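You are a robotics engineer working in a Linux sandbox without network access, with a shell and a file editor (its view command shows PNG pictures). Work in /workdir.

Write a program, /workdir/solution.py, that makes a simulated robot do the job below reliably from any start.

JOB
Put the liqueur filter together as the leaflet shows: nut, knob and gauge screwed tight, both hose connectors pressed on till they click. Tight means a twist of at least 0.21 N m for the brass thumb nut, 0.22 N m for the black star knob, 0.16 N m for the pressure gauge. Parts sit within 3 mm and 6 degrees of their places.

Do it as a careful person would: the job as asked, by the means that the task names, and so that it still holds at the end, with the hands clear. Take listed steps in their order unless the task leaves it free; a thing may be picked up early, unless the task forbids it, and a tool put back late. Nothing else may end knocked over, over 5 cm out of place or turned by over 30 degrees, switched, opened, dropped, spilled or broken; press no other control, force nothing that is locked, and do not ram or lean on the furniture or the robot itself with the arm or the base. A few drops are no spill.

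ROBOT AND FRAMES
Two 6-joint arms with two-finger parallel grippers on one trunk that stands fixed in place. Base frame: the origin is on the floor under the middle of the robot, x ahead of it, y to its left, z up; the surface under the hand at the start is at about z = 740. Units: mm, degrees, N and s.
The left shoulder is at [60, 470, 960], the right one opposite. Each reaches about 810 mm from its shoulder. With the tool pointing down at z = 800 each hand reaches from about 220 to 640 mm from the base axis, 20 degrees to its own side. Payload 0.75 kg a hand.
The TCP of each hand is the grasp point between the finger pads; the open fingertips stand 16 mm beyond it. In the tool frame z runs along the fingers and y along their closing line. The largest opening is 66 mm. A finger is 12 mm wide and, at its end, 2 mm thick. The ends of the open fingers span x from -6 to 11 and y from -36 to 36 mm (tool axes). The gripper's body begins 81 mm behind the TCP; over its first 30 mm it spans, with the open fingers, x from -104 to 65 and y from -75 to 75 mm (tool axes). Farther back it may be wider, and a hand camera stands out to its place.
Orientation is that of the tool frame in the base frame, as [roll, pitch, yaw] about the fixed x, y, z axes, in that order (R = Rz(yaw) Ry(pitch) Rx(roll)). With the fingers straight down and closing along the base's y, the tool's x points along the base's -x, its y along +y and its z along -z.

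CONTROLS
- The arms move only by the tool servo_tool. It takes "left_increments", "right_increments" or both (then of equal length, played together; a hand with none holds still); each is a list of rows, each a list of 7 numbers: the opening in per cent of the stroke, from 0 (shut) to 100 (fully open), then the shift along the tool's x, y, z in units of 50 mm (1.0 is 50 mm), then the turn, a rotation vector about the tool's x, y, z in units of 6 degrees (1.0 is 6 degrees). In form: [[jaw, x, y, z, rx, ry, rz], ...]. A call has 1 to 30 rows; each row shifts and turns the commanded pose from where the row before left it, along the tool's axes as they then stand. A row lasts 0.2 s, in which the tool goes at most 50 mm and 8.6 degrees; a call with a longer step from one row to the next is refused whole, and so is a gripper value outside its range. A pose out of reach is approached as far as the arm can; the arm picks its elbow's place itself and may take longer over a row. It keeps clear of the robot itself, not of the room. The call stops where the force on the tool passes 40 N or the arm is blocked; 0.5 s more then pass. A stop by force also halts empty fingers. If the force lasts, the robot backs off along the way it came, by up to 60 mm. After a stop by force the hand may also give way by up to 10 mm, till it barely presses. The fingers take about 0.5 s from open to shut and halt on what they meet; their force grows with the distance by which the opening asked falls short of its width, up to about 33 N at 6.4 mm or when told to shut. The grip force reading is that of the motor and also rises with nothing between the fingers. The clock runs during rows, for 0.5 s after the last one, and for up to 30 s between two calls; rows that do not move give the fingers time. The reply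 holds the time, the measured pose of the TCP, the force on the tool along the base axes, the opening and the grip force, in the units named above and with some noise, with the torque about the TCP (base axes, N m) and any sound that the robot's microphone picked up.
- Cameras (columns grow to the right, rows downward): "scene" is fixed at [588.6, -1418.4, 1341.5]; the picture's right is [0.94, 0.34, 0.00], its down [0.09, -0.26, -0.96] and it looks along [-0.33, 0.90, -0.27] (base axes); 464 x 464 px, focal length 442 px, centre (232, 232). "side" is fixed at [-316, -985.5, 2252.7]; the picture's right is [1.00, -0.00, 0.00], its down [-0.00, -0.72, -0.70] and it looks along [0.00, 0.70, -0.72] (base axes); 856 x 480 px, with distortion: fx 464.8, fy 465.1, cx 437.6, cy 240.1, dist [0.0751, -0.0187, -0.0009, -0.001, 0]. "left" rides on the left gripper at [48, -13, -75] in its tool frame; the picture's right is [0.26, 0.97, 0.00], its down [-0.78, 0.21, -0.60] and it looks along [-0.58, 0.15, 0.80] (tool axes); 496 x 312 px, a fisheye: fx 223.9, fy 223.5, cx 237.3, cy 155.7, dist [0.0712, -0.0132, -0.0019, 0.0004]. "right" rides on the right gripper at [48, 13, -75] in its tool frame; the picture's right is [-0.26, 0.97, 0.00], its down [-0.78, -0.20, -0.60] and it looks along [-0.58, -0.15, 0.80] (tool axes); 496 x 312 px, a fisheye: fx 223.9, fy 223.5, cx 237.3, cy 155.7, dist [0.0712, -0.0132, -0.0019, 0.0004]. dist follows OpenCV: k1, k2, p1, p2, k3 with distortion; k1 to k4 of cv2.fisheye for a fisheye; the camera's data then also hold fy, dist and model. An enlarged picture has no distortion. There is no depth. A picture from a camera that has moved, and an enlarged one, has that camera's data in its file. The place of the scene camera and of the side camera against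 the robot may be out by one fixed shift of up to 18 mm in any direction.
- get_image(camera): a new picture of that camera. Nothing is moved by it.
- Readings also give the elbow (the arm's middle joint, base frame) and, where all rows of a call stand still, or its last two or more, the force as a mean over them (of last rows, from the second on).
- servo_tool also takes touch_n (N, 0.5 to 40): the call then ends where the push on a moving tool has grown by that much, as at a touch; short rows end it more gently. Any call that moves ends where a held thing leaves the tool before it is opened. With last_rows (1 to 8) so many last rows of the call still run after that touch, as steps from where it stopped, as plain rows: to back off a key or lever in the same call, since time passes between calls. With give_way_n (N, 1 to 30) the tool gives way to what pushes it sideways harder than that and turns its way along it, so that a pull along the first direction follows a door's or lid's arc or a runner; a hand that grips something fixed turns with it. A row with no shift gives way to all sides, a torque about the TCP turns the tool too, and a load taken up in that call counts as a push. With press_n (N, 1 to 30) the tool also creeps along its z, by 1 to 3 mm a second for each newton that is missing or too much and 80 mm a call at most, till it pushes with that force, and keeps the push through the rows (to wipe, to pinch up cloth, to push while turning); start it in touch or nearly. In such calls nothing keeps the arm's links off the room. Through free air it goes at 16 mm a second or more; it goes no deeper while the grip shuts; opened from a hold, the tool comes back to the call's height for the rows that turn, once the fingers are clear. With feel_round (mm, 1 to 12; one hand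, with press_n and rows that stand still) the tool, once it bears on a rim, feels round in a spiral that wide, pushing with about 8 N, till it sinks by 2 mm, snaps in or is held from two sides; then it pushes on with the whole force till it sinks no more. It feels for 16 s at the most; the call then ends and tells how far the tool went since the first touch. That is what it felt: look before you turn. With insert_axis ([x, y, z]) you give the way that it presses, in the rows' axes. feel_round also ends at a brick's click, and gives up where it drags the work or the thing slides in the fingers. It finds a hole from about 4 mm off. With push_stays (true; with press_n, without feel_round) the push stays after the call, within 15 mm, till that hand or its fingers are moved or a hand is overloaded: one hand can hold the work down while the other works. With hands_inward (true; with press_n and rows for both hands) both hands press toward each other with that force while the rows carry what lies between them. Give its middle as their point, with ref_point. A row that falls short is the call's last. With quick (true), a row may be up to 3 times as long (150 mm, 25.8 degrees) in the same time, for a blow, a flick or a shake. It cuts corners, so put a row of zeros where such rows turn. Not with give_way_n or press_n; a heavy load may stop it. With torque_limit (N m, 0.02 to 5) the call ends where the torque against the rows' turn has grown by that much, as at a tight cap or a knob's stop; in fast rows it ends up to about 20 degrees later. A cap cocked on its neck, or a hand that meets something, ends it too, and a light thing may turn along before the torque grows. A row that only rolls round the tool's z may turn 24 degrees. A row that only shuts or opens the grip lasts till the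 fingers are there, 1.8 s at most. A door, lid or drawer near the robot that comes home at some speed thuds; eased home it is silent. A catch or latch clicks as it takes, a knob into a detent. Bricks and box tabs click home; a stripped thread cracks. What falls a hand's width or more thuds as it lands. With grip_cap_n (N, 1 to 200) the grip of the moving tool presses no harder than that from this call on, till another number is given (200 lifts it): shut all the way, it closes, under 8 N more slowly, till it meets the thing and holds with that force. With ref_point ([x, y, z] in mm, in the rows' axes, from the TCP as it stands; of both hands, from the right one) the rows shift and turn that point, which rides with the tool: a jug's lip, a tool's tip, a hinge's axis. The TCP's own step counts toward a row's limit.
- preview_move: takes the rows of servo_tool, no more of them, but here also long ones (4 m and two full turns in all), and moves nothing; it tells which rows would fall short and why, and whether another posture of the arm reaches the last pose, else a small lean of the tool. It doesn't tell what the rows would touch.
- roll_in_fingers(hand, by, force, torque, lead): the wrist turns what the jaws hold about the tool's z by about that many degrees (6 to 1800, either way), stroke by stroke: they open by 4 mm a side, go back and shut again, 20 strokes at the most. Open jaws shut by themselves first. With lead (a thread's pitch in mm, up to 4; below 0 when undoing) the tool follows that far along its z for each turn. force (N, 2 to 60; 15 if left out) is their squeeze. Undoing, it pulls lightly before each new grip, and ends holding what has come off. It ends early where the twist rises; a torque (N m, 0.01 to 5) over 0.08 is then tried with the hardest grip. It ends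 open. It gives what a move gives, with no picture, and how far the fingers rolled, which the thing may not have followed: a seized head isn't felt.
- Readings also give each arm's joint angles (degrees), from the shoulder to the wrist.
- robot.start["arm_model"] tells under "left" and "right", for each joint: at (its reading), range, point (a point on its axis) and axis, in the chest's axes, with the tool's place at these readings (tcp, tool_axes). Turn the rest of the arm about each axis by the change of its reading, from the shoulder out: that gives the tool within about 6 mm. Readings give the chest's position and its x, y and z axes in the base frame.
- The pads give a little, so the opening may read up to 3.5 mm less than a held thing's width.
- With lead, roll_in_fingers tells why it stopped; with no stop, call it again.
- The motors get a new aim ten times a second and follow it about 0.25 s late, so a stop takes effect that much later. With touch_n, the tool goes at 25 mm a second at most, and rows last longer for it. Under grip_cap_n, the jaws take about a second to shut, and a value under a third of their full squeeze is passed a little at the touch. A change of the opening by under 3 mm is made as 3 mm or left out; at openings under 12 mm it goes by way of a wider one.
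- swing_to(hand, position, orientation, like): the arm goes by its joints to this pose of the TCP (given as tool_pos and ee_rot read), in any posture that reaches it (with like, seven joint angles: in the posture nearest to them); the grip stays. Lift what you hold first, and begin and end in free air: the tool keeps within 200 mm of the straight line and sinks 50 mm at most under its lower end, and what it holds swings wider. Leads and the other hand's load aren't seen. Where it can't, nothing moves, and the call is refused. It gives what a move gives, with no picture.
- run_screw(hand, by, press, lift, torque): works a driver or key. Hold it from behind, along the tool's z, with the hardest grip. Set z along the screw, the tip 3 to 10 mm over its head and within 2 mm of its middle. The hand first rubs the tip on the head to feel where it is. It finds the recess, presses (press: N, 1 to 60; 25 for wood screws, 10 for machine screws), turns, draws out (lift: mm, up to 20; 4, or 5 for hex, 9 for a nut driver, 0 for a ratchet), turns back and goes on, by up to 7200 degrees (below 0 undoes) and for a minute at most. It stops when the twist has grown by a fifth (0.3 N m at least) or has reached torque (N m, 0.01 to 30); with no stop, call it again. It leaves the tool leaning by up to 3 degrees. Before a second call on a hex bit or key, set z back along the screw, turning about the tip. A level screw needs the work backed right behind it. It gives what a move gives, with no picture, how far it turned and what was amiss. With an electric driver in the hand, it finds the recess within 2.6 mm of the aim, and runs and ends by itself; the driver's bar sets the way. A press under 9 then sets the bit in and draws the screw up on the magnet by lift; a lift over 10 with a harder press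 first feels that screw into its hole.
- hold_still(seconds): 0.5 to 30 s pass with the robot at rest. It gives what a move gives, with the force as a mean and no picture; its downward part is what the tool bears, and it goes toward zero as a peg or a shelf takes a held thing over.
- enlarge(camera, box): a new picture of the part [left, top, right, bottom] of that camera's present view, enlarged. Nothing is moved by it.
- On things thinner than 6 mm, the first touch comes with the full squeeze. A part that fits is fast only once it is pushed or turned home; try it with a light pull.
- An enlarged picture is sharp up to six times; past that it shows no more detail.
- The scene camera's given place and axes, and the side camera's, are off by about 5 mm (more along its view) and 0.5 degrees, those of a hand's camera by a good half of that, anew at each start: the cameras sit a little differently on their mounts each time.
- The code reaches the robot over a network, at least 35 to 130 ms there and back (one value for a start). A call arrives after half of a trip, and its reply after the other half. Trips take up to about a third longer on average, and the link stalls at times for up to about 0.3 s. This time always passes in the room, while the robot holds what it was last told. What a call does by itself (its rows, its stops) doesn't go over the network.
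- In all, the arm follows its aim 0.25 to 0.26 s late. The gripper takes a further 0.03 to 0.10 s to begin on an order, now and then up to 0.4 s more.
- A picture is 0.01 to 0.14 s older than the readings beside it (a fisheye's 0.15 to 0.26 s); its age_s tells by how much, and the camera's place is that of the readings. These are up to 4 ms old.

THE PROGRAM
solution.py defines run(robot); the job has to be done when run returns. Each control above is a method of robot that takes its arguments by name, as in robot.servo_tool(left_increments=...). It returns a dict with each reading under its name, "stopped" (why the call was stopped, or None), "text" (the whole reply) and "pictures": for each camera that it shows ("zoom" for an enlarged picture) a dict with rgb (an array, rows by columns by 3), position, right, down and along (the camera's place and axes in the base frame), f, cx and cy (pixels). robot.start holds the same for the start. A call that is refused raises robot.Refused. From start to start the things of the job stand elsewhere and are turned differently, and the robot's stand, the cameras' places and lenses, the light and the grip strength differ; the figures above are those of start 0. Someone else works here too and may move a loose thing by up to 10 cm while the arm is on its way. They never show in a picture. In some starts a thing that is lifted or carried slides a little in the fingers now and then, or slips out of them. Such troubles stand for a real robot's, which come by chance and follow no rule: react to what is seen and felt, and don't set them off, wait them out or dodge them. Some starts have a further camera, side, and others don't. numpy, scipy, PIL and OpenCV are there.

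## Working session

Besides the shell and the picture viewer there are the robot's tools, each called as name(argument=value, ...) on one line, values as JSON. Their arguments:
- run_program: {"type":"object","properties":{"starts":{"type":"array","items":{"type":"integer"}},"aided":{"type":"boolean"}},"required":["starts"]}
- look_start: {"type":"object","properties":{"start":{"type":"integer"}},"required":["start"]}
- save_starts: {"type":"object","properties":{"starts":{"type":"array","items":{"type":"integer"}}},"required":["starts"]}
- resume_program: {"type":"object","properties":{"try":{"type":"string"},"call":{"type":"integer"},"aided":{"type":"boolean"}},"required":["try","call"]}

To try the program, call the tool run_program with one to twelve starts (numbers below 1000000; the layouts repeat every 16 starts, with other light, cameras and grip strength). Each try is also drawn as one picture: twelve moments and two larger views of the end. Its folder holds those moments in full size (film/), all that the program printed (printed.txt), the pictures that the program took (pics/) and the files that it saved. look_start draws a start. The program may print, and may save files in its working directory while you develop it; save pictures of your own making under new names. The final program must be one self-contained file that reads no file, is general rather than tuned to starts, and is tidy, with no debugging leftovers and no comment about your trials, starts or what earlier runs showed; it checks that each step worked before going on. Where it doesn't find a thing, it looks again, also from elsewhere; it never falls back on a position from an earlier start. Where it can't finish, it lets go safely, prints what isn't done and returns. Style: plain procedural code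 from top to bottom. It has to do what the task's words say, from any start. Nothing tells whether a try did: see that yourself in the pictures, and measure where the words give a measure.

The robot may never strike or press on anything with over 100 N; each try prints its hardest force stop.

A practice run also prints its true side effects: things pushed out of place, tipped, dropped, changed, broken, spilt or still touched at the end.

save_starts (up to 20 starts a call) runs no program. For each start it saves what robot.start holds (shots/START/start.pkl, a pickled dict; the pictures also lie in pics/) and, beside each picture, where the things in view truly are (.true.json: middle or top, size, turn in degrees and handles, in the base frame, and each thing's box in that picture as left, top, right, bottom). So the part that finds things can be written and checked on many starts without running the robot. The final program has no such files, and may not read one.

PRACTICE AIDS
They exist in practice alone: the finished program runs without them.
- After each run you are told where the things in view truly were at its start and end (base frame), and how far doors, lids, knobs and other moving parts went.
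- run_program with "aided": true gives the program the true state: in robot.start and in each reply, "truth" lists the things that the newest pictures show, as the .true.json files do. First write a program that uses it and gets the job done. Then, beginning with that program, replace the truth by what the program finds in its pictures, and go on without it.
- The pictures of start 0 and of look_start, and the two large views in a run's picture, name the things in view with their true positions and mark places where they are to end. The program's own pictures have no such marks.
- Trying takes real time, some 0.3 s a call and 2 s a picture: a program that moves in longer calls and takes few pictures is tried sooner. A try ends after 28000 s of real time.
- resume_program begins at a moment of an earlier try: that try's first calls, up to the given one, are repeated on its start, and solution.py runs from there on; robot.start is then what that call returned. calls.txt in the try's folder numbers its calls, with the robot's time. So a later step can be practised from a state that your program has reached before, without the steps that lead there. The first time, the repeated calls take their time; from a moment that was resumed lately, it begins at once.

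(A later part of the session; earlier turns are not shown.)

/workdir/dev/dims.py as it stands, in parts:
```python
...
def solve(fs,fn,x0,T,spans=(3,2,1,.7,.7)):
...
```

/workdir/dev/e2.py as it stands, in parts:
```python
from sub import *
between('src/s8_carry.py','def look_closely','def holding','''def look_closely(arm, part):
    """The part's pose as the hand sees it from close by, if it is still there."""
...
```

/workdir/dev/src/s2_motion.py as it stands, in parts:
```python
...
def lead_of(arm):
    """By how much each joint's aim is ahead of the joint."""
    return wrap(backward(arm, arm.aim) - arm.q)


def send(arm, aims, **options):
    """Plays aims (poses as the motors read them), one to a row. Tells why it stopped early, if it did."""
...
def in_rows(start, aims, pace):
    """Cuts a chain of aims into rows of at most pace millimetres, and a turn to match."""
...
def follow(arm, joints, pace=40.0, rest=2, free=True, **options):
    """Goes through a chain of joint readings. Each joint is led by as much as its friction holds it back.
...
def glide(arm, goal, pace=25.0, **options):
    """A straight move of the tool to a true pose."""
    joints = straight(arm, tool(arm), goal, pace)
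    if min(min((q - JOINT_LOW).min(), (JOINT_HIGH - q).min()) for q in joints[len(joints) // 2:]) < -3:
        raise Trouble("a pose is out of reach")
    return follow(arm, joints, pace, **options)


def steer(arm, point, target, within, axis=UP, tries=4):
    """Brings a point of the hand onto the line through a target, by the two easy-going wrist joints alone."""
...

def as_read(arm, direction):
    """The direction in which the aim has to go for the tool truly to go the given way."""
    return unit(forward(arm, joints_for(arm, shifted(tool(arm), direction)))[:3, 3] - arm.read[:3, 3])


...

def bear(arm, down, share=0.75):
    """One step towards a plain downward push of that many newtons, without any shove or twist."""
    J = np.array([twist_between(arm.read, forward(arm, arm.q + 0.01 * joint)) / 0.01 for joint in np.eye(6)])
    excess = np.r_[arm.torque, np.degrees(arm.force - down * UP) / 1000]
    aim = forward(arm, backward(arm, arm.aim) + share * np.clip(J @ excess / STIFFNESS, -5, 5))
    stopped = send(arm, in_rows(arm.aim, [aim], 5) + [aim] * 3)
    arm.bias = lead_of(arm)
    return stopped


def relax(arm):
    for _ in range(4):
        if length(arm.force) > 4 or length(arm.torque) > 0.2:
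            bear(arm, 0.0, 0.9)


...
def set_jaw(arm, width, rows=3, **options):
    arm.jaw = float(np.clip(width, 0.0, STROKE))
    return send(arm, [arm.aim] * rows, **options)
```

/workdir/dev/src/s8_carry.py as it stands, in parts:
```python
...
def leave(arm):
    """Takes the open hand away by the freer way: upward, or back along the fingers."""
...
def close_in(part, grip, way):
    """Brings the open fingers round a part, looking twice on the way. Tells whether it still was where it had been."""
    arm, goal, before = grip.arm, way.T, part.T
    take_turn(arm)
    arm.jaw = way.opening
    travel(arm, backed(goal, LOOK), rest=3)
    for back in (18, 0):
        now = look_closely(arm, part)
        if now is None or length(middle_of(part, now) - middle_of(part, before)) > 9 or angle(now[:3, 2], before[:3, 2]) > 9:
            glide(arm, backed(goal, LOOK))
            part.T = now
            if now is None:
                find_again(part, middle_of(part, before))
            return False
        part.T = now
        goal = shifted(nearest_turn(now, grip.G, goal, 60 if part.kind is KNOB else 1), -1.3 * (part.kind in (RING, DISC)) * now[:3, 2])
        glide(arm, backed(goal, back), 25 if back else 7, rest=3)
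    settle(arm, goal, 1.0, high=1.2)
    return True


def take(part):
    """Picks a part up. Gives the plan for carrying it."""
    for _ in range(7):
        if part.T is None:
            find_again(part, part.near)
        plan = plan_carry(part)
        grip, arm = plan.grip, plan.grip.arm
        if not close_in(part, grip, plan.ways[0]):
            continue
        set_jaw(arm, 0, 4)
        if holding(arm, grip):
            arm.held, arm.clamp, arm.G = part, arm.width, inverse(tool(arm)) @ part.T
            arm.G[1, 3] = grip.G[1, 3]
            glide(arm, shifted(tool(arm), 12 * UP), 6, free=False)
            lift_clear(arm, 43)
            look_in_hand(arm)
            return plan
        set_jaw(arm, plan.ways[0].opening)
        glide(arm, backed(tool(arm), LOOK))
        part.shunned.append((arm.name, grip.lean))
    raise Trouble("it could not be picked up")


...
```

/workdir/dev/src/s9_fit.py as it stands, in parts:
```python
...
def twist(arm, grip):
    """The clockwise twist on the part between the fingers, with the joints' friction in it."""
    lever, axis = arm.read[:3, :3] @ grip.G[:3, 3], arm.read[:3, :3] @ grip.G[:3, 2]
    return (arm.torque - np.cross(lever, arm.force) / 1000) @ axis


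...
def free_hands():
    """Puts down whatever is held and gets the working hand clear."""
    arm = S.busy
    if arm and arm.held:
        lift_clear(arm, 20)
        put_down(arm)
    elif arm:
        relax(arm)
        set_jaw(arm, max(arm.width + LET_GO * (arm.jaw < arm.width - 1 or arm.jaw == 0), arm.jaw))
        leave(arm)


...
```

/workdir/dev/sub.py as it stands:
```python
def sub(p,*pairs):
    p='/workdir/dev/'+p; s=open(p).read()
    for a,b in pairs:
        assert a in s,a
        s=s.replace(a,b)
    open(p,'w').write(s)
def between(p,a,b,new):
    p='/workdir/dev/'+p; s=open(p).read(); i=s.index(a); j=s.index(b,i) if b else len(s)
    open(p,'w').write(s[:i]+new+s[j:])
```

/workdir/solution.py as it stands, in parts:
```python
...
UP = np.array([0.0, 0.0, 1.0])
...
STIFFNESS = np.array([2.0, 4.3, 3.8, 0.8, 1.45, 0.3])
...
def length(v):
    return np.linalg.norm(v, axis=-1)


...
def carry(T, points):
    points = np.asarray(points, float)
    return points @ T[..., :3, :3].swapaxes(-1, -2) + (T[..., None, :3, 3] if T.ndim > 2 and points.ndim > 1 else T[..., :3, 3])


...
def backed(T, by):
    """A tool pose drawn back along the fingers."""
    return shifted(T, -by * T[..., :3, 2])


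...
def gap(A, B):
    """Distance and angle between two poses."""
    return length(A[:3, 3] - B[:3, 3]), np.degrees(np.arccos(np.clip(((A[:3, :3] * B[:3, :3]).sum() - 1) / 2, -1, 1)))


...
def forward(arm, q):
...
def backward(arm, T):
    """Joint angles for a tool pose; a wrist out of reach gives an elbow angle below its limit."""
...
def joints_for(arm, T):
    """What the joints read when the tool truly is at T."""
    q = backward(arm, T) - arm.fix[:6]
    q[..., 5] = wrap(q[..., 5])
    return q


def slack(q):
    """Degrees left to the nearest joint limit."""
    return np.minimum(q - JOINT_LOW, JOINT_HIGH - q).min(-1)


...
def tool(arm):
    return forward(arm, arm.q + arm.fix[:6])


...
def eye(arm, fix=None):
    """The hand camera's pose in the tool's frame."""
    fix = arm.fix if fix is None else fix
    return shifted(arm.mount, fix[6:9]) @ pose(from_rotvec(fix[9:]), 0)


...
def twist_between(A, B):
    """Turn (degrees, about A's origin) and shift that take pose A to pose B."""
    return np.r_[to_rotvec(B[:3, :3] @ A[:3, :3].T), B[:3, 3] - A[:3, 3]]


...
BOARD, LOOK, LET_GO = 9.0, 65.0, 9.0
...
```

```bash
cd /workdir && diff <(sed -n '/^def turn(/,/^def press_home/p' dev/src_029b/s9_fit.py) <(sed -n '/^def turn(/,/^def press_home/p' dev/src/s9_fit.py); diff dev/src_029b/s2_motion.py dev/src/s2_motion.py; cat dev/lg.sh; ls runs | tail -20
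```

```text
31a32
>     set_jaw(arm, grip.width + LET_GO)
43c44
<         creep(arm, -3 * UP)
---
>         bear(arm, 4, 0.9)
50a52
>         bear(arm, 0, 0.9)
52,53c54
<         creep(arm, 3 * UP)
<     glide(arm, backed(tool(arm), LOOK))
---
>     leave(arm)
4c4,9
<     arm.aim, arm.bias, arm.drag = arm.read.copy(), np.zeros(6), np.zeros(6)
---
>     arm.aim, arm.bias = arm.read.copy(), np.zeros(6)
> 
> 
> def lead_of(arm):
>     """By how much each joint's aim is ahead of the joint."""
>     return wrap(backward(arm, arm.aim) - arm.q)
38,39c43,47
<     """Goes through a chain of joint readings. Each joint is led by as much as its friction holds it back."""
<     start = last = arm.q
---
>     """Goes through a chain of joint readings. Each joint is led by as much as its friction holds it back.
> 
>     A move through free air also teaches how far the joints sag (bias) and, where they turn back, their friction."""
>     start, last, before = arm.q, arm.q, lead_of(arm)
>     drag = was = np.clip((before - arm.bias) / arm.friction, -1, 1)
43,44c51,52
<         arm.drag = np.clip(arm.drag + (q - last) / 0.06, -1, 1)
<         aims.append(forward(arm, q + arm.bias + FRICTION * arm.drag))
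---
>         drag = np.clip(drag + (q - last) / 0.06, -1, 1)
>         aims.append(forward(arm, q + arm.bias + arm.friction * drag))
50c58
<         lead = backward(arm, arm.aim) - arm.q
---
>         lead, way = lead_of(arm), np.sign(run)
52,53c60,64
<         arm.drag = np.where(slid, np.sign(run), np.clip((lead - arm.bias) / FRICTION, -1, 1))
<         arm.bias = np.clip(lead - FRICTION * arm.drag, -4, 4)
---
>         turned_back = (way * (arm.q - start) > 0.15) & (was * way < -0.9) & (abs(arm.q - start).max() < 8) & (np.arange(6) < 3)
>         felt = np.clip(way * (lead - before) / 2, 0.3 * FRICTION, 1.5 * FRICTION)
>         arm.friction = np.where(turned_back, (arm.friction + felt) / 2, arm.friction)
>         drag = np.where(slid | turned_back, way, np.clip((lead - arm.bias) / arm.friction, -1, 1))
>         arm.bias = np.clip(lead - arm.friction * drag, -4, 4)
69,72c80,81
< def wrist_step(arm, point, miss, axis):
<     """Turns of the two easy-going wrist joints that shift a point of the hand by about miss, as seen along an axis."""
<     q = arm.q + arm.fix[:6]
<     here = carry(forward(arm, q), point)
---
> def steer(arm, point, target, within, axis=UP, tries=4):
>     """Brings a point of the hand onto the line through a target, by the two easy-going wrist joints alone."""
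74,75c83,92
<     J = across @ np.array([carry(forward(arm, q + 0.1 * np.eye(6)[j]), point) - here for j in (3, 4)]).T / 0.1
<     return np.linalg.solve(J.T @ J + 0.2 * np.eye(2), J.T @ across @ miss)
---
>     for _ in range(tries):
>         q = arm.q + arm.fix[:6]
>         here = carry(forward(arm, q), point)
>         miss = np.cross(np.cross(axis, target - here), axis)
>         if length(miss) < within:
>             return
>         J = across @ np.array([carry(forward(arm, q + 0.1 * np.eye(6)[j]), point) - here for j in (3, 4)]).T / 0.1
>         aim = backward(arm, arm.aim)
>         aim[3:5] += 0.85 * np.linalg.solve(J.T @ J + 0.2 * np.eye(2), J.T @ miss)
>         send(arm, [forward(arm, aim)] * 2)
78,91c95,102
< def settle(arm, goal, within=0.6, point=(0, 0, 10), high=2.0, axis=None):
<     """Brings a point of the hand to its goal: by the whole arm while far off, then across an axis by the wrist alone."""
<     axis = goal[:3, 2] if axis is None else axis
<     for k in range(7):
<         miss = carry(goal, point) - carry(tool(arm), point)
<         along, across = abs(miss @ axis), length(np.cross(miss, axis))
<         if k < 3 and (along > high or across > 3.0 or gap(goal, tool(arm))[1] > 1.8):
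<             follow(arm, [joints_for(arm, goal)], rest=2)
<         elif across > within:
<             q = backward(arm, arm.aim)
<             q[3:5] += 0.85 * wrist_step(arm, point, miss, axis)
<             send(arm, [forward(arm, q)] * 2)
<         else:
<             return
---
> def settle(arm, goal, within, high=2.0, axis=None):
>     """Brings the fingertips to their goal: by the whole arm while far off, then across an axis by the wrist."""
>     tips, axis = [0, 0, 10], goal[:3, 2] if axis is None else axis
>     for _ in range(3):
>         miss = carry(goal, tips) - carry(tool(arm), tips)
>         if abs(miss @ axis) > high or length(np.cross(miss, axis)) > 3.0 or gap(goal, tool(arm))[1] > 1.8:
>             follow(arm, [joints_for(arm, goal)])
>     steer(arm, tips, carry(goal, tips), within, axis)
110c121,123
<     return send(arm, in_rows(arm.aim, [aim], 5) + [aim] * 3)
---
>     stopped = send(arm, in_rows(arm.aim, [aim], 5) + [aim] * 3)
>     arm.bias = lead_of(arm)
>     return stopped
117d129
<     forget_lead(arm)
122a135
>         forget_lead(arm)
#!/bin/bash
# lg.sh run_start [pattern]  : headline lines of a log
grep -E "${2:-SURVEY|PLAN|PUT|TRUE|PIN|DONE|TROUBLE|SLIP|FOUND|TURN|TIGHT|GONE|END|heard}" /workdir/runs/$1/log.txt | cut -c1-${W:-190}
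026_start33
026_start36
026_start39
027_start32
027_start33
027_start36
027_start39
028_start32
029_start49
029_start50
029_start51
029_start52
029_start53
029_start54
029_start56
029_start57
029_start58
029_start59
029_start61
029_start62
```

```bash
cd /workdir && grep -n "PLAN pressure" runs/029_start54/log.txt; awk '/TURN/{n++} n>=3' runs/029_start54/log.txt | cut -c1-170 | head -120
```

```text
747:PLAN pressure gauge right lean 45.0 z23.0 open 60 cost 7.2 stop None
TURN left 34 594.0 654.0
  859 1234s r travel<park<take_turn r19 T[-111.9 -479.2  264.2] F[3. 1. 1.] Tz-0.06 w49.5  
  860 1238s l travel<reach_round<screw r19 T[ 54.4  64.4 119.4] F[-2.  2.  1.] Tz0.01 w55.8  
BASE (array([398.5, -18.5, 740.8]), np.float64(1.0), array([ 0., -0.])) ([399.0, -15.0, 819.0], 1.0)
  862 1240s l glide<reach_round<screw r5 T[64.2 51.7 81.8] F[-2.  2.  1.] Tz-0.01 w55.8  
PIN pressure gauge m0.57 s0.83 (array([-0.4,  0.4,  4.8]), np.float64(0.3)) err[-0.6 -3.1 -0.2] tilt 0.3/0 true on base [65.6 31.9 47. ]
  864 1242s l glide<reach_round<screw r7 T[64.8 37.4 60.6] F[-3.  3.  1.] Tz0.02 w55.8  
  865 1243s l turn<screw<fit_in r3 T[66.8 40.3 57.6] F[ 2. -1. -2.] Tz0.09 w55.5  
  866 1244s l settle<screw<fit_in r3 T[67.  40.3 57.7] F[ 3. -1. -2.] Tz0.00 w55.5  
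  867 1245s l settle<screw<fit_in r3 T[66.5 41.2 59. ] F[ 4. -1. -3.] Tz0.04 w55.5  
  868 1246s l settle<screw<fit_in r3 T[66.2 40.8 59.3] F[ 4.  2. -3.] Tz-0.02 w54.9  
  869 1247s l settle<screw<fit_in r2 T[65.  40.4 60. ] F[ 1.  7. -4.] Tz0.23 w54.9  
  870 1248s l settle<screw<fit_in r2 T[65.9 38.7 61.6] F[ 3.  4. -4.] Tz0.10 w54.9  
  871 1249s l settle<screw<fit_in r2 T[65.2 38.  62.6] F[ 3.  3. -5.] Tz0.03 w54.9  
  872 1250s l settle<screw<fit_in r2 T[64.8 38.5 62.3] F[ 2.  4. -4.] Tz0.03 w54.9  
  873 1252s l set_jaw<screw<fit_in r3 T[63.6 36.7 63.1] F[ 4.  4. -1.] Tz0.06 w39.0  
  874 1253s l creep<screw<fit_in r3 T[63.7 36.6 63.2] F[3. 6. 0.] Tz0.06 w39.0  
  875 1256s l turn<screw<fit_in r11 T[59.5 20.6 73.3] F[-6.  4.  0.] Tz-0.03 w38.7  
TWIST 0.10 q6 0.04 hand -123.8 T [-0.04  0.    0.06] F [-6.2  3.9  0.1] 
  876 1258s l set_jaw<screw<fit_in r3 T[59.2 20.9 71.5] F[ 0. -0. -0.] Tz0.02 w48.6  
  877 1259s l creep<screw<fit_in r3 T[59.3 21.  74.1] F[-5.  3.  0.] Tz0.04 w48.6  
  878 1262s l turn<screw<fit_in r9 T[64.7 33.3 74.4] F[ 6.  3. -0.] Tz0.04 w47.7  
  879 1263s l settle<screw<fit_in r3 T[68.7 34.5 75.5] F[ 2.  5. 11.] Tz-0.23 w48.3  
  880 1264s l settle<screw<fit_in r3 T[68.4 33.3 75. ] F[ 1.  6. 15.] Tz-0.40 w48.0  
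  881 1265s l settle<screw<fit_in r3 T[68.3 33.8 74.6] F[ 1.  7. 22.] Tz-0.57 w48.0  
  882 1266s l settle<screw<fit_in r2 T[54.5 46.6 44.6] F[ 2.  3. 11.] Tz-0.10 w48.0  
  883 1267s l settle<screw<fit_in r2 T[59.2 43.2 45. ] F[-1. 10.  6.] Tz0.22 w47.7  
  884 1268s l settle<screw<fit_in r2 T[63.  39.1 45.4] F[-7. 18.  6.] Tz0.96 w48.0  
  885 1269s l settle<screw<fit_in r2 T[63.2 33.4 45.8] F[-8. 18.  3.] Tz1.20 w48.6  
  886 1270s l set_jaw<screw<fit_in r3 T[63.4 33.1 45.6] F[-6. 16.  4.] Tz1.06 w9.6  
TROUBLE it isn't between the fingers screw<fit_in
  887 1272s l bear<relax<draw_back r7 T[63.2 33.4 45.3] F[-1.  2.  6.] Tz-0.02 w9.3  
  888 1274s l bear<relax<draw_back r6 T[63.2 33.3 45.3] F[-0.  1.  2.] Tz0.08 w9.3  
  889 1275s l set_jaw<draw_back<free_hands r3 T[62.9 32.9 45.5] F[ 1. -0. -0.] Tz0.01 w25.5  
  890 1277s l glide<draw_back<free_hands r9 T[ 40.3  66.7 103.3] F[ 2. -2. -2.] Tz0.02 w25.5  
  891 1281s l travel<park<take_turn r15 T[-104.9  516.9  267.6] F[ 2. -1.  1.] Tz0.00 w25.5  
  892 1285s r travel<look_down_on<find_base r17 T[-54.4 -10.5 239.3] F[-3. -3. -1.] Tz-0.03 w49.5  
  893 1286s r set_jaw<look_down_on<find_base r3 T[-54.  -10.  239.4] F[-2. -3. -0.] Tz-0.03 w66.0  
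  895 1289s r travel<look_down_on<sightings_of r8 T[ 89.  -21.2 175.3] F[-4. -3. -0.] Tz-0.05 w66.0  
BASE (array([398.6, -24.3, 739.7]), np.float64(2.0), array([0., 0.])) ([400.0, -22.0, 819.0], 2.0)
PIN pressure gauge m0.07 s0.11 None 
  898 1293s r travel<park<take_turn r16 T[-118.1 -474.3  264.4] F[ 2. -0. -0.] Tz0.05 w66.0  
  899 1297s l travel<look_down_on<sightings_of r17 T[ 75.3  75.3 159.7] F[-3.  3. -1.] Tz0.05 w25.5  
  900 1299s l set_jaw<look_down_on<sightings_of r3 T[ 75.5  75.  159.9] F[ 1. -1.  0.] Tz0.01 w65.4  
BASE (array([399.5, -26. , 739.7]), np.float64(2.2), array([ 0., -0.])) ([400.0, -22.0, 819.0], 2.0)
PIN pressure gauge m0.06 s0.09 None 
  903 1301s l travel<look_down_on<sightings_of r6 T[ 29.  109.2 168.8] F[ 3. -2. -0.] Tz-0.06 w65.4  
BASE (array([399.9, -25.5, 740.4]), np.float64(2.1), array([-0., -0.])) ([400.0, -22.0, 819.0], 2.0)
PIN pressure gauge m0.04 s0.07 None 
  906 1303s l travel<look_down_on<look_round r5 T[ 34.1  92.7 269.8] F[-3.  3. -1.] Tz0.04 w65.4  
  908 1306s l travel<park<take_turn r14 T[-91.9 527.2 271.5] F[ 2. -0.  1.] Tz-0.01 w65.4  
  909 1310s r travel<look_down_on<look_round r16 T[  1.6 -54.7 295.2] F[-3. -4. -2.] Tz-0.02 w66.0  
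FOUND pressure gauge [454. -21. 784.] [-0.52  0.85 -0.02]
TROUBLE no way was found to take it and bring it to its place plan_carry<take<deliver
  911 1337s r bear<relax<draw_back r4 T[  0.7 -56.3 293.4] F[-3. -4. -2.] Tz-0.05 w66.0  
  912 1338s r bear<relax<draw_back r4 T[ -0.1 -57.3 292.1] F[0. 0. 1.] Tz0.05 w66.0  
  913 1339s r set_jaw<draw_back<free_hands r3 T[ -0.1 -57.3 292.1] F[0. 0. 1.] Tz-0.01 w66.0  
  914 1341s r glide<draw_back<free_hands r6 T[  1.2 -56.7 331.7] F[-4. -4. -2.] Tz-0.05 w66.0  
  915 1343s r travel<look_down_on<find_base r6 T[-41.2  -5.5 222.5] F[3. 4. 0.] Tz-0.08 w66.0  
TROUBLE no way was found to take it and bring it to its place plan_carry<take<deliver
  917 1368s r bear<relax<draw_back r4 T[-38.6  -4.8 223.8] F[3. 4. 1.] Tz-0.01 w66.0  
  918 1370s r bear<relax<draw_back r4 T[-38.4  -3.6 224. ] F[ 1.  1. -1.] Tz-0.02 w66.0  
  919 1371s r set_jaw<draw_back<free_hands r3 T[-38.4  -3.6 224. ] F[ 1.  0. -1.] Tz-0.03 w66.0  
  920 1373s r glide<draw_back<free_hands r9 T[-30.7 -20.4 300.5] F[-3. -4. -1.] Tz-0.04 w66.0  
  921 1374s r travel<look_down_on<find_base r4 T[-39.8  -5.4 239.2] F[0. 0. 1.] Tz0.03 w66.0  
TROUBLE no way was found to take it and bring it to its place plan_carry<take<deliver
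  923 1397s r set_jaw<draw_back<free_hands r3 T[-40.1  -5.3 239.1] F[0. 0. 1.] Tz0.01 w66.0  
  924 1399s r glide<draw_back<free_hands r9 T[-40.2  -5.5 301.1] F[-3. -4. -2.] Tz-0.06 w66.0  
  925 1400s r travel<look_down_on<find_base r4 T[-40.9  -8.3 219.6] F[3. 4. 0.] Tz0.03 w66.0  
TROUBLE no way was found to take it and bring it to its place plan_carry<take<deliver
  927 1422s r bear<relax<draw_back r4 T[-40.1  -8.2 219.9] F[-0. -0. -1.] Tz-0.01 w66.0  
  928 1423s r set_jaw<draw_back<free_hands r3 T[-40.1  -8.2 219.9] F[-0. -0. -2.] Tz0.01 w66.0  
  929 1425s r glide<draw_back<free_hands r9 T[-28.7 -23.7 295.3] F[-3. -3. -1.] Tz-0.02 w66.0  
  930 1427s r travel<look_down_on<find_base r4 T[-37.6  -4.8 236.7] F[-0.  0.  1.] Tz0.03 w66.0  
TROUBLE no way was found to take it and bring it to its place plan_carry<take<deliver
  932 1449s r set_jaw<draw_back<free_hands r3 T[-38.   -5.1 236.6] F[0. 0. 1.] Tz0.02 w66.0  
  933 1451s r glide<draw_back<free_hands r9 T[-39.4  -4.6 299.9] F[-3. -4. -2.] Tz-0.06 w66.0  
  934 1455s r travel<park<stand_clear r15 T[-124.8 -470.8  267.1] F[ 1. -0.  1.] Tz0.08 w66.0  
END 1454.8
```

```bash
cd /workdir && for s in 49 50 51 52 53 56 57 58 59 61 62; do echo "== $s"; awk '/TURN/{n++} n>=3' runs/029_start$s/log.txt | grep -E "TURN|TWIST|TIGHT" | awk '/TURN/{printf "%s\n",$0} /TWIST/{printf "%s/%s",$2,$4; for(i=1;i<=NF;i++) if($i=="yaw") printf "(%s)",$(i+1); printf " "} /TIGHT/{printf "| %s %s %s\n",$2,$3,$4}' | cut -c1-420; done
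```

```text
== 49
TURN right 8 564.0 615.0
0.06/0.05 0.09/0.07 0.06/0.03 0.05/0.01 0.10/0.10 0.07/0.07 0.07/0.08 0.07/0.07 0.10/0.11 0.11/0.16 0.05/0.06 0.07/0.12 0.07/0.08 0.05/0.06 0.01/0.02 0.07/0.05 0.09/0.09 0.04/0.04 0.07/0.07 0.05/0.05 0.04/0.05 0.25/0.26(11) 0.21/0.22(9) 0.26/0.27(8) 0.28/0.29(6) 0.26/0.28(5) 0.34/0.35(4) | False 16 0.07
0.34/0.31(4) 0.37/0.34(2) | True 55 0.07
0.35/0.32(1) 0.38/0.36(-1) | True 55 0.07
== 50
TURN right 24 489.0 549.0
0.06/-0.08 0.10/0.07 0.09/-0.11 0.09/0.07 0.05/0.03 0.01/-0.02 0.06/0.05 0.08/-0.11 0.06/0.02 0.10/0.07 0.04/-0.01 0.04/-0.09 0.07/0.01 0.08/-0.06 0.04/-0.09 0.09/0.07 0.02/-0.01 0.19/0.16(64) 0.24/0.18(62) 0.24/0.16(60) 0.28/0.22(59) 0.28/0.18(57) 0.27/0.15(55) 0.35/0.22(53) 0.33/0.19(51) | True 23 0.07
0.35/0.15(49) 0.48/0.25(47) | True 64 0.07
== 51
TURN left -45 435.0 477.0
0.13/-0.06 0.15/0.07 0.13/0.04 0.09/-0.00 0.11/-0.09 0.09/0.03 0.14/-0.15 0.12/0.05 0.16/0.12 0.13/-0.24 0.19/-0.09 0.16/-0.18 0.15/-0.13 0.18/-0.28 0.15/-0.11 0.16/-0.02 0.19/-0.07 0.20/-0.14 0.20/-0.18 0.21/-0.07 0.28/-0.17 0.24/-0.19 0.25/-0.03 0.21/-0.18 0.30/0.08 0.35/0.04(-169) | False 4 0.14
0.31/-0.14(-171) 0.28/-0.18(-174) 0.32/0.06(-176) 0.33/-0.08(-178) 0.23/-0.06(-179) 0.14/-0.08(-179) 0.10/-0.02(-179) 0.40/0.07(180) 0.72/0.26(179) | True 47 0.14
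0.41/0.11(179) 0.27/0.10(179) 0.73/0.21(179) 0.76/0.35(179) | True 47 0.14
TURN left 34 609.0 654.0
0.57/0.21(179) 0.55/0.21(179) | True 50 0.08
0.53/0.39(179) 0.49/0.29(179) | True 50 0.08
== 52
TURN right 8 516.0 615.0
0.04/0.02 0.06/0.00 0.09/0.08 0.05/-0.04 0.07/0.05 0.07/0.06 0.06/0.01 0.09/0.04 0.06/0.03 0.09/0.04 0.05/0.02 0.22/0.14(89) 0.27/0.22(88) 0.28/0.23(86) 0.29/0.23(85) 0.30/0.26(84) 0.28/0.25(82) 0.32/0.26(81) 0.32/0.25(80) | True 60 0.07
0.32/0.23(78) 0.36/0.27(76) | True 75 0.07
== 53
TURN right 8 516.0 615.0
0.07/0.05 0.04/0.03 0.06/0.08 0.05/0.02 -0.00/0.00 0.04/0.06 0.06/0.03 0.03/0.03 0.04/0.03 0.07/0.04 0.29/0.27(-72) 0.31/0.27(-73) | True 22 0.05
0.34/0.29(-75) 0.37/0.30(-76) | True 75 0.05
== 56
TURN left 8 516.0 615.0
0.06/0.09(119) 0.07/0.08(117) 0.11/0.11(116) 0.08/0.10(114) 0.07/0.13(113) 0.01/0.08(112) 0.07/0.09(110) 0.10/0.10(109) 0.10/0.10(108) 0.09/0.13(106) 0.07/0.09(105) 0.05/0.07(104) 0.08/0.12(102) 0.06/0.11(101) 0.06/0.11(100) 0.05/0.11(99) 0.08/0.13(97) 0.04/0.10(96) | False 99 0.08
0.11/0.10(94) 0.11/0.13(92) 0.12/0.14(90) 0.13/0.14(89) 0.11/0.13(87) 0.05/0.11(86) 0.08/0.09(84) 0.07/0.13(82) 0.09/0.14(81) 0.12/0.17(79) 0.06/0.14(78) 0.09/0.13(76) 0.09/0.13(74) 0.10/0.17(73) 0.10/0.16(71) 0.09/0.15(70) 0.10/0.15(68) 0.07/0.12(66) | False 75 0.08
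0.07/0.12 0.08/0.06 0.10/0.11 0.06/0.05 0.10/0.13 0.07/0.07 0.06/0.04 0.08/0.07 0.27/0.29(70) 0.63/0.75(70) 0.64/0.66(70) | True 77 0.08
0.08/0.09(66) 0.07/0.05(64) 0.08/0.09(62) 0.05/0.05(60) 0.09/0.09(57) 0.09/0.08(56) 0.11/0.17(54) 0.09/0.14(51) 0.09/0.15(49) 0.14/0.20(48) 0.08/0.12(45) 0.07/0.07(43) 0.05/0.10(41) 0.02/0.07(39) 0.09/0.16(37) 0.10/0.16(35) 0.07/0.11(33) 0.07/0.11(31) | False 74 0.08
0.07/0.11 0.07/0.08 0.06/0.06 0.27/0.26(136) 0.27/0.26(135) 0.30/0.29(134) 0.30/0.28(133) 0.29/0.26(132) 0.32/0.30(131) 0.36/0.33(130) | True 46 0.07
0.35/0.33(128) 0.35/0.32(126) | True 74 0.07
== 57
TURN right 16 501.0 573.0
0.09/0.04 0.07/0.11 0.07/0.02 0.06/0.06 0.04/0.04 0.08/0.04 0.08/0.09 0.06/0.02 0.07/0.01 0.08/0.03 0.04/-0.02 0.08/0.08 0.04/0.01 0.05/0.03 0.16/0.05 0.29/0.20(-57) 0.28/0.16(-58) 0.29/0.16(-59) 0.32/0.19(-60) 0.28/0.15(-61) 0.35/0.21(-62) 0.34/0.20(-62) | True 70 0.07
0.35/0.24(-64) 0.38/0.25(-67) | True 75 0.07
== 58
TURN left 8 378.0 618.0
0.11/0.17 0.30/0.28(94) 0.26/0.30(93) 0.33/0.35(91) 0.28/0.24(90) 0.26/0.21(88) 0.28/0.22(87) 0.29/0.23(85) 0.21/0.14(84) 0.31/0.35(83) 0.31/0.31(82) 0.30/0.31(81) 0.36/0.38(79) 0.33/0.31(78) 0.30/0.33(77) 0.26/0.20(76) 0.34/0.28(75) 0.27/0.21(74) 0.29/0.34(73) | False 49 0.1
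0.28/0.22(71) 0.33/0.32(69) 0.26/0.26(66) 0.29/0.24(65) 0.27/0.21(63) 0.35/0.29(61) 0.30/0.28(60) 0.40/0.37(58) 0.31/0.29(57) 0.26/0.26(56) 0.19/0.11(54) 0.35/0.35(52) 0.29/0.22(50) 0.38/0.36(49) 0.43/0.44(47) 0.42/0.46(45) | True 74 0.1
0.27/0.21(45) 0.30/0.25(43) 0.28/0.22(41) 0.28/0.22(39) 0.28/0.22(38) 0.33/0.27(36) 0.36/0.30(34) 0.36/0.31(33) 0.33/0.27(31) 0.33/0.30(29) 0.37/0.31(28) 0.33/0.28(26) 0.38/0.33(24) 0.39/0.33(23) 0.41/0.35(21) 0.42/0.45(19) | True 74 0.1
TURN left 8 378.0 618.0
0.25/0.31(17) 0.26/0.30(16) 0.24/0.28(15) 0.27/0.31(15) 0.41/0.35(14) 0.19/0.21(13) 0.33/0.32(12) 0.40/0.41(12) 0.24/0.30(11) 0.29/0.31(10) 0.11/0.16(10) 0.26/0.26(9) 0.32/0.35(8) 0.38/0.40(7) 0.35/0.35(6) 0.33/0.32(6) 0.28/0.31(5) 0.31/0.33(4) | False 242 0.08
0.17/0.12(4) 0.12/0.12(4) 0.16/0.14(4) 0.17/0.13(4) 0.28/0.30(3) 0.26/0.22(2) 0.22/0.17(2) 0.29/0.32(1) 0.36/0.34(0) 0.28/0.23(-1) 0.31/0.24(-2) 0.36/0.30(-3) 0.36/0.38(-4) 0.34/0.27(-5) 0.29/0.21(-6) 0.39/0.30(-8) 0.32/0.24(-9) 0.33/0.26(-10) | False 75 0.08
0.33/0.26 0.36/0.30(-12) 0.35/0.31(-13) 0.33/0.31(-15) 0.40/0.37(-17) 0.38/0.33(-19) 0.44/0.47(-21) 0.43/0.46(-22) | True 75 0.08
0.30/0.25(-23) 0.33/0.28(-24) 0.36/0.30(-25) 0.39/0.32(-26) 0.41/0.38(-28) 0.39/0.32(-29) | True 74 0.08
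TURN left 8 516.0 615.0
0.05/0.05 0.07/0.09 0.03/0.05 -0.00/-0.02 0.03/0.04 0.08/0.08 0.04/0.04 0.06/0.08 0.08/0.15 0.06/0.09 0.16/0.15 0.20/0.22(-12) 0.25/0.29(-13) 0.21/0.25(-14) 0.24/0.28(-15) 0.24/0.28(-16) 0.27/0.32(-17) 0.27/0.32(-18) 0.27/0.31(-19) 0.29/0.34(-20) 0.28/0.33(-21) 0.30/0.37(-22) 0.33/0.39(-23) | True 101 0.06
0.38/0.32(-24) 0.38/0.32(-25) | True 75 0.06
== 59
TURN right 16 531.0 657.0
0.03/0.02 0.09/-0.05 0.08/0.14 0.10/0.06 0.16/0.02 0.12/0.08 0.17/0.08 0.07/0.04 0.09/0.02 0.12/0.00 0.13/-0.01 0.14/0.01 0.12/0.00 0.13/0.02 0.13/-0.00 0.12/0.01 0.12/0.02 0.12/0.05 0.20/0.18(130) 0.19/0.19(129) 0.22/0.19(127) 0.26/0.23(125) 0.31/0.29(124) 0.35/0.33(122) 0.41/0.36(121) 0.37/0.32(120) 0.39/0.34(119) 0.44/0.37(118) 0.41/0.33(117) 0.44/0.36(116) 0.52/0.45(115) | True 79 0.12
0.35/0.27(115) 0.38/0.36(115) 0.31/0.28(115) 0.23/0.20(115) 0.20/0.20(115) 0.25/0.20(115) 0.42/0.39(115) 0.46/0.43(115) 0.55/0.51(114) | True 75 0.12
TURN right 8 516.0 615.0
TURN right 8 516.0 615.0
0.06/0.09 0.07/0.06 0.06/0.05 0.07/0.09 0.08/0.07 0.14/0.07 0.06/0.06 0.10/0.05 0.12/0.05 0.13/0.04 0.27/0.17(-38) 0.23/0.16(-39) 0.19/0.21(-40) 0.26/0.23(-41) 0.29/0.24(-43) 0.27/0.28(-44) 0.27/0.26(-45) 0.30/0.24(-46) 0.31/0.30(-47) 0.35/0.27(-48) | True 31 0.08
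0.31/0.28(-50) 0.32/0.27(-51) | True 74 0.08
== 61
TURN left 8 516.0 615.0
0.03/-0.01 0.08/0.06 0.07/0.04 0.05/0.04 0.03/0.02 0.10/0.10 0.04/0.02 0.02/0.03 0.06/0.04 0.05/0.04 0.01/-0.00 0.14/0.19(-137) 0.20/0.22(-139) 0.16/0.23(-140) 0.17/0.22(-141) 0.24/0.23(-142) 0.24/0.24(-143) 0.26/0.23(-145) 0.27/0.24(-146) 0.29/0.34(-147) 0.29/0.28(-148) | True 71 0.05
0.27/0.35(-149) 0.35/0.36(-150) 0.33/0.31(-151) | True 75 0.05
== 62
TURN left 8 516.0 615.0
0.05/0.05 0.10/0.09 0.07/0.07 0.10/0.11 0.09/0.11 0.07/0.06 0.07/0.05 0.07/0.12 0.06/0.06 0.06/0.05 0.20/0.17(95) 0.23/0.20(93) 0.21/0.14(92) 0.23/0.19(91) 0.27/0.19(90) 0.28/0.20(88) 0.29/0.24(87) 0.30/0.30(86) 0.34/0.26(85) | True 26 0.07
0.36/0.39(84) 0.37/0.42(82) | True 75 0.07
```

```bash
cd /workdir/dev && cat sub.py && grep -n "def twist_between" -A6 src/*.py && cat > /tmp/e1.py <<'EOF'
from sub import *
between('src/s2_motion.py','def steer(','def as_read(','''def steer(arm, point, target, within, axis=UP, tries=4):
    """Brings a point of the hand onto the line through a target, by the two easy-going wrist joints alone."""
    across, start, most = np.eye(3) - 0.9 * np.outer(axis, axis), backward(arm, arm.aim)[3:5], None
    for _ in range(tries):
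        q = arm.q + arm.fix[:6]
        here = carry(forward(arm, q), point)
        miss = np.cross(np.cross(axis, target - here), axis)
        if length(miss) < within:
            return
        J = across @ np.array([carry(forward(arm, q + 0.1 * np.eye(6)[j]), point) - here for j in (3, 4)]).T / 0.1
        step, aim = np.linalg.solve(J.T @ J + 0.2 * np.eye(2), J.T @ miss), backward(arm, arm.aim)
        most = abs(step) + 0.6 if most is None else most
        aim[3:5] = np.clip(aim[3:5] + 0.85 * step, start - most, start + most)
        send(arm, [forward(arm, aim)] * 2)


def settle(arm, goal, within, high=2.0, axis=None):
    """Brings the fingertips to their goal: by the whole arm while far off, then across an axis by the wrist.

    Where something holds the hand off, it isn't forced."""
    tips, axis, bias = [0, 0, 10], goal[:3, 2] if axis is None else axis, arm.bias
    for _ in range(3):
        miss = carry(goal, tips) - carry(tool(arm), tips)
        if abs(miss @ axis) > high or length(np.cross(miss, axis)) > 3.0 or gap(goal, tool(arm))[1] > 1.8:
            follow(arm, [joints_for(arm, goal)])
    if gap(forward(arm, arm.q + arm.bias), forward(arm, arm.q + bias))[0] > 9:
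        arm.bias = bias
        follow(arm, [joints_for(arm, goal)], free=False)
    else:
        steer(arm, tips, carry(goal, tips), within, axis)


''')
between('src/s2_motion.py','def bear(','def relax(','''def give(arm, force, torque=(0, 0, 0)):
    """By how much the joints give under a load on the hand."""
    J = np.array([twist_between(arm.read, forward(arm, arm.q + 0.01 * joint)) / 0.01 for joint in np.eye(6)])
    return J @ np.r_[torque, np.degrees(force) / 1000] / STIFFNESS


def weigh(arm, down):
    """Adds a light downward push of that many newtons to whatever the hand does next."""
    extra = give(arm, -down * UP)
    arm.bias = arm.bias + extra
    send(arm, [forward(arm, backward(arm, arm.aim) + extra)])


def bear(arm, down, share=0.75):
    """One step towards a plain downward push of that many newtons, without any shove or twist."""
    aim = forward(arm, backward(arm, arm.aim) + share * np.clip(give(arm, arm.force - down * UP, arm.torque), -5, 5))
    stopped = send(arm, in_rows(arm.aim, [aim], 5) + [aim] * 3)
    arm.bias = lead_of(arm)
    return stopped


''')
sub('src/s9_fit.py',('        bear(arm, 4, 0.9)\n','        weigh(arm, 4)\n'),('        bear(arm, 0, 0.9)\n        set_jaw','        weigh(arm, -4)\n        set_jaw'),
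 ('        set_jaw(arm, max(arm.width + LET_GO * (arm.jaw < arm.width - 1 or arm.jaw == 0), arm.jaw))\n','        if arm.jaw == 0:\n            set_jaw(arm, arm.width + LET_GO)\n'))
sub('src/s8_carry.py',('''        set_jaw(arm, plan.ways[0].opening)
        glide(arm, backed(tool(arm), LOOK))
''','''        set_jaw(arm, plan.ways[0].opening)
        leave(arm)
'''),
('''        glide(arm, backed(goal, back), 25 if back else 7, rest=3)
''','''        if slack(joints_for(arm, goal)) < -2:
            part.shunned.append((arm.name, grip.lean))
            leave(arm)
            return False
        glide(arm, backed(goal, back), 25 if back else 7, rest=3)
'''))
EOF
cp /tmp/e1.py ./e1_tmp.py && python3 e1_tmp.py && rm e1_tmp.py && cd .. && python3 dev/build.py && python3 -m py_compile solution.py && echo ok
```

```text
def sub(p,*pairs):
    p='/workdir/dev/'+p; s=open(p).read()
    for a,b in pairs:
        assert a in s,a
        s=s.replace(a,b)
    open(p,'w').write(s)
def between(p,a,b,new):
    p='/workdir/dev/'+p; s=open(p).read(); i=s.index(a); j=s.index(b,i) if b else len(s)
    open(p,'w').write(s[:i]+new+s[j:])
src/s3_vision.py:185:def twist_between(A, B):
src/s3_vision.py-186-    """Turn (degrees, about A's origin) and shift that take pose A to pose B."""
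src/s3_vision.py-187-    return np.r_[to_rotvec(B[:3, :3] @ A[:3, :3].T), B[:3, 3] - A[:3, 3]]
src/s3_vision.py-188-
src/s3_vision.py-189-
src/s3_vision.py-190-def fit(pics, shape, T, spans, doubt, screens=(), anchor=None):
src/s3_vision.py-191-    """Pulls a shape onto the edges of pictures, searching spans millimetres wide.
ok
```

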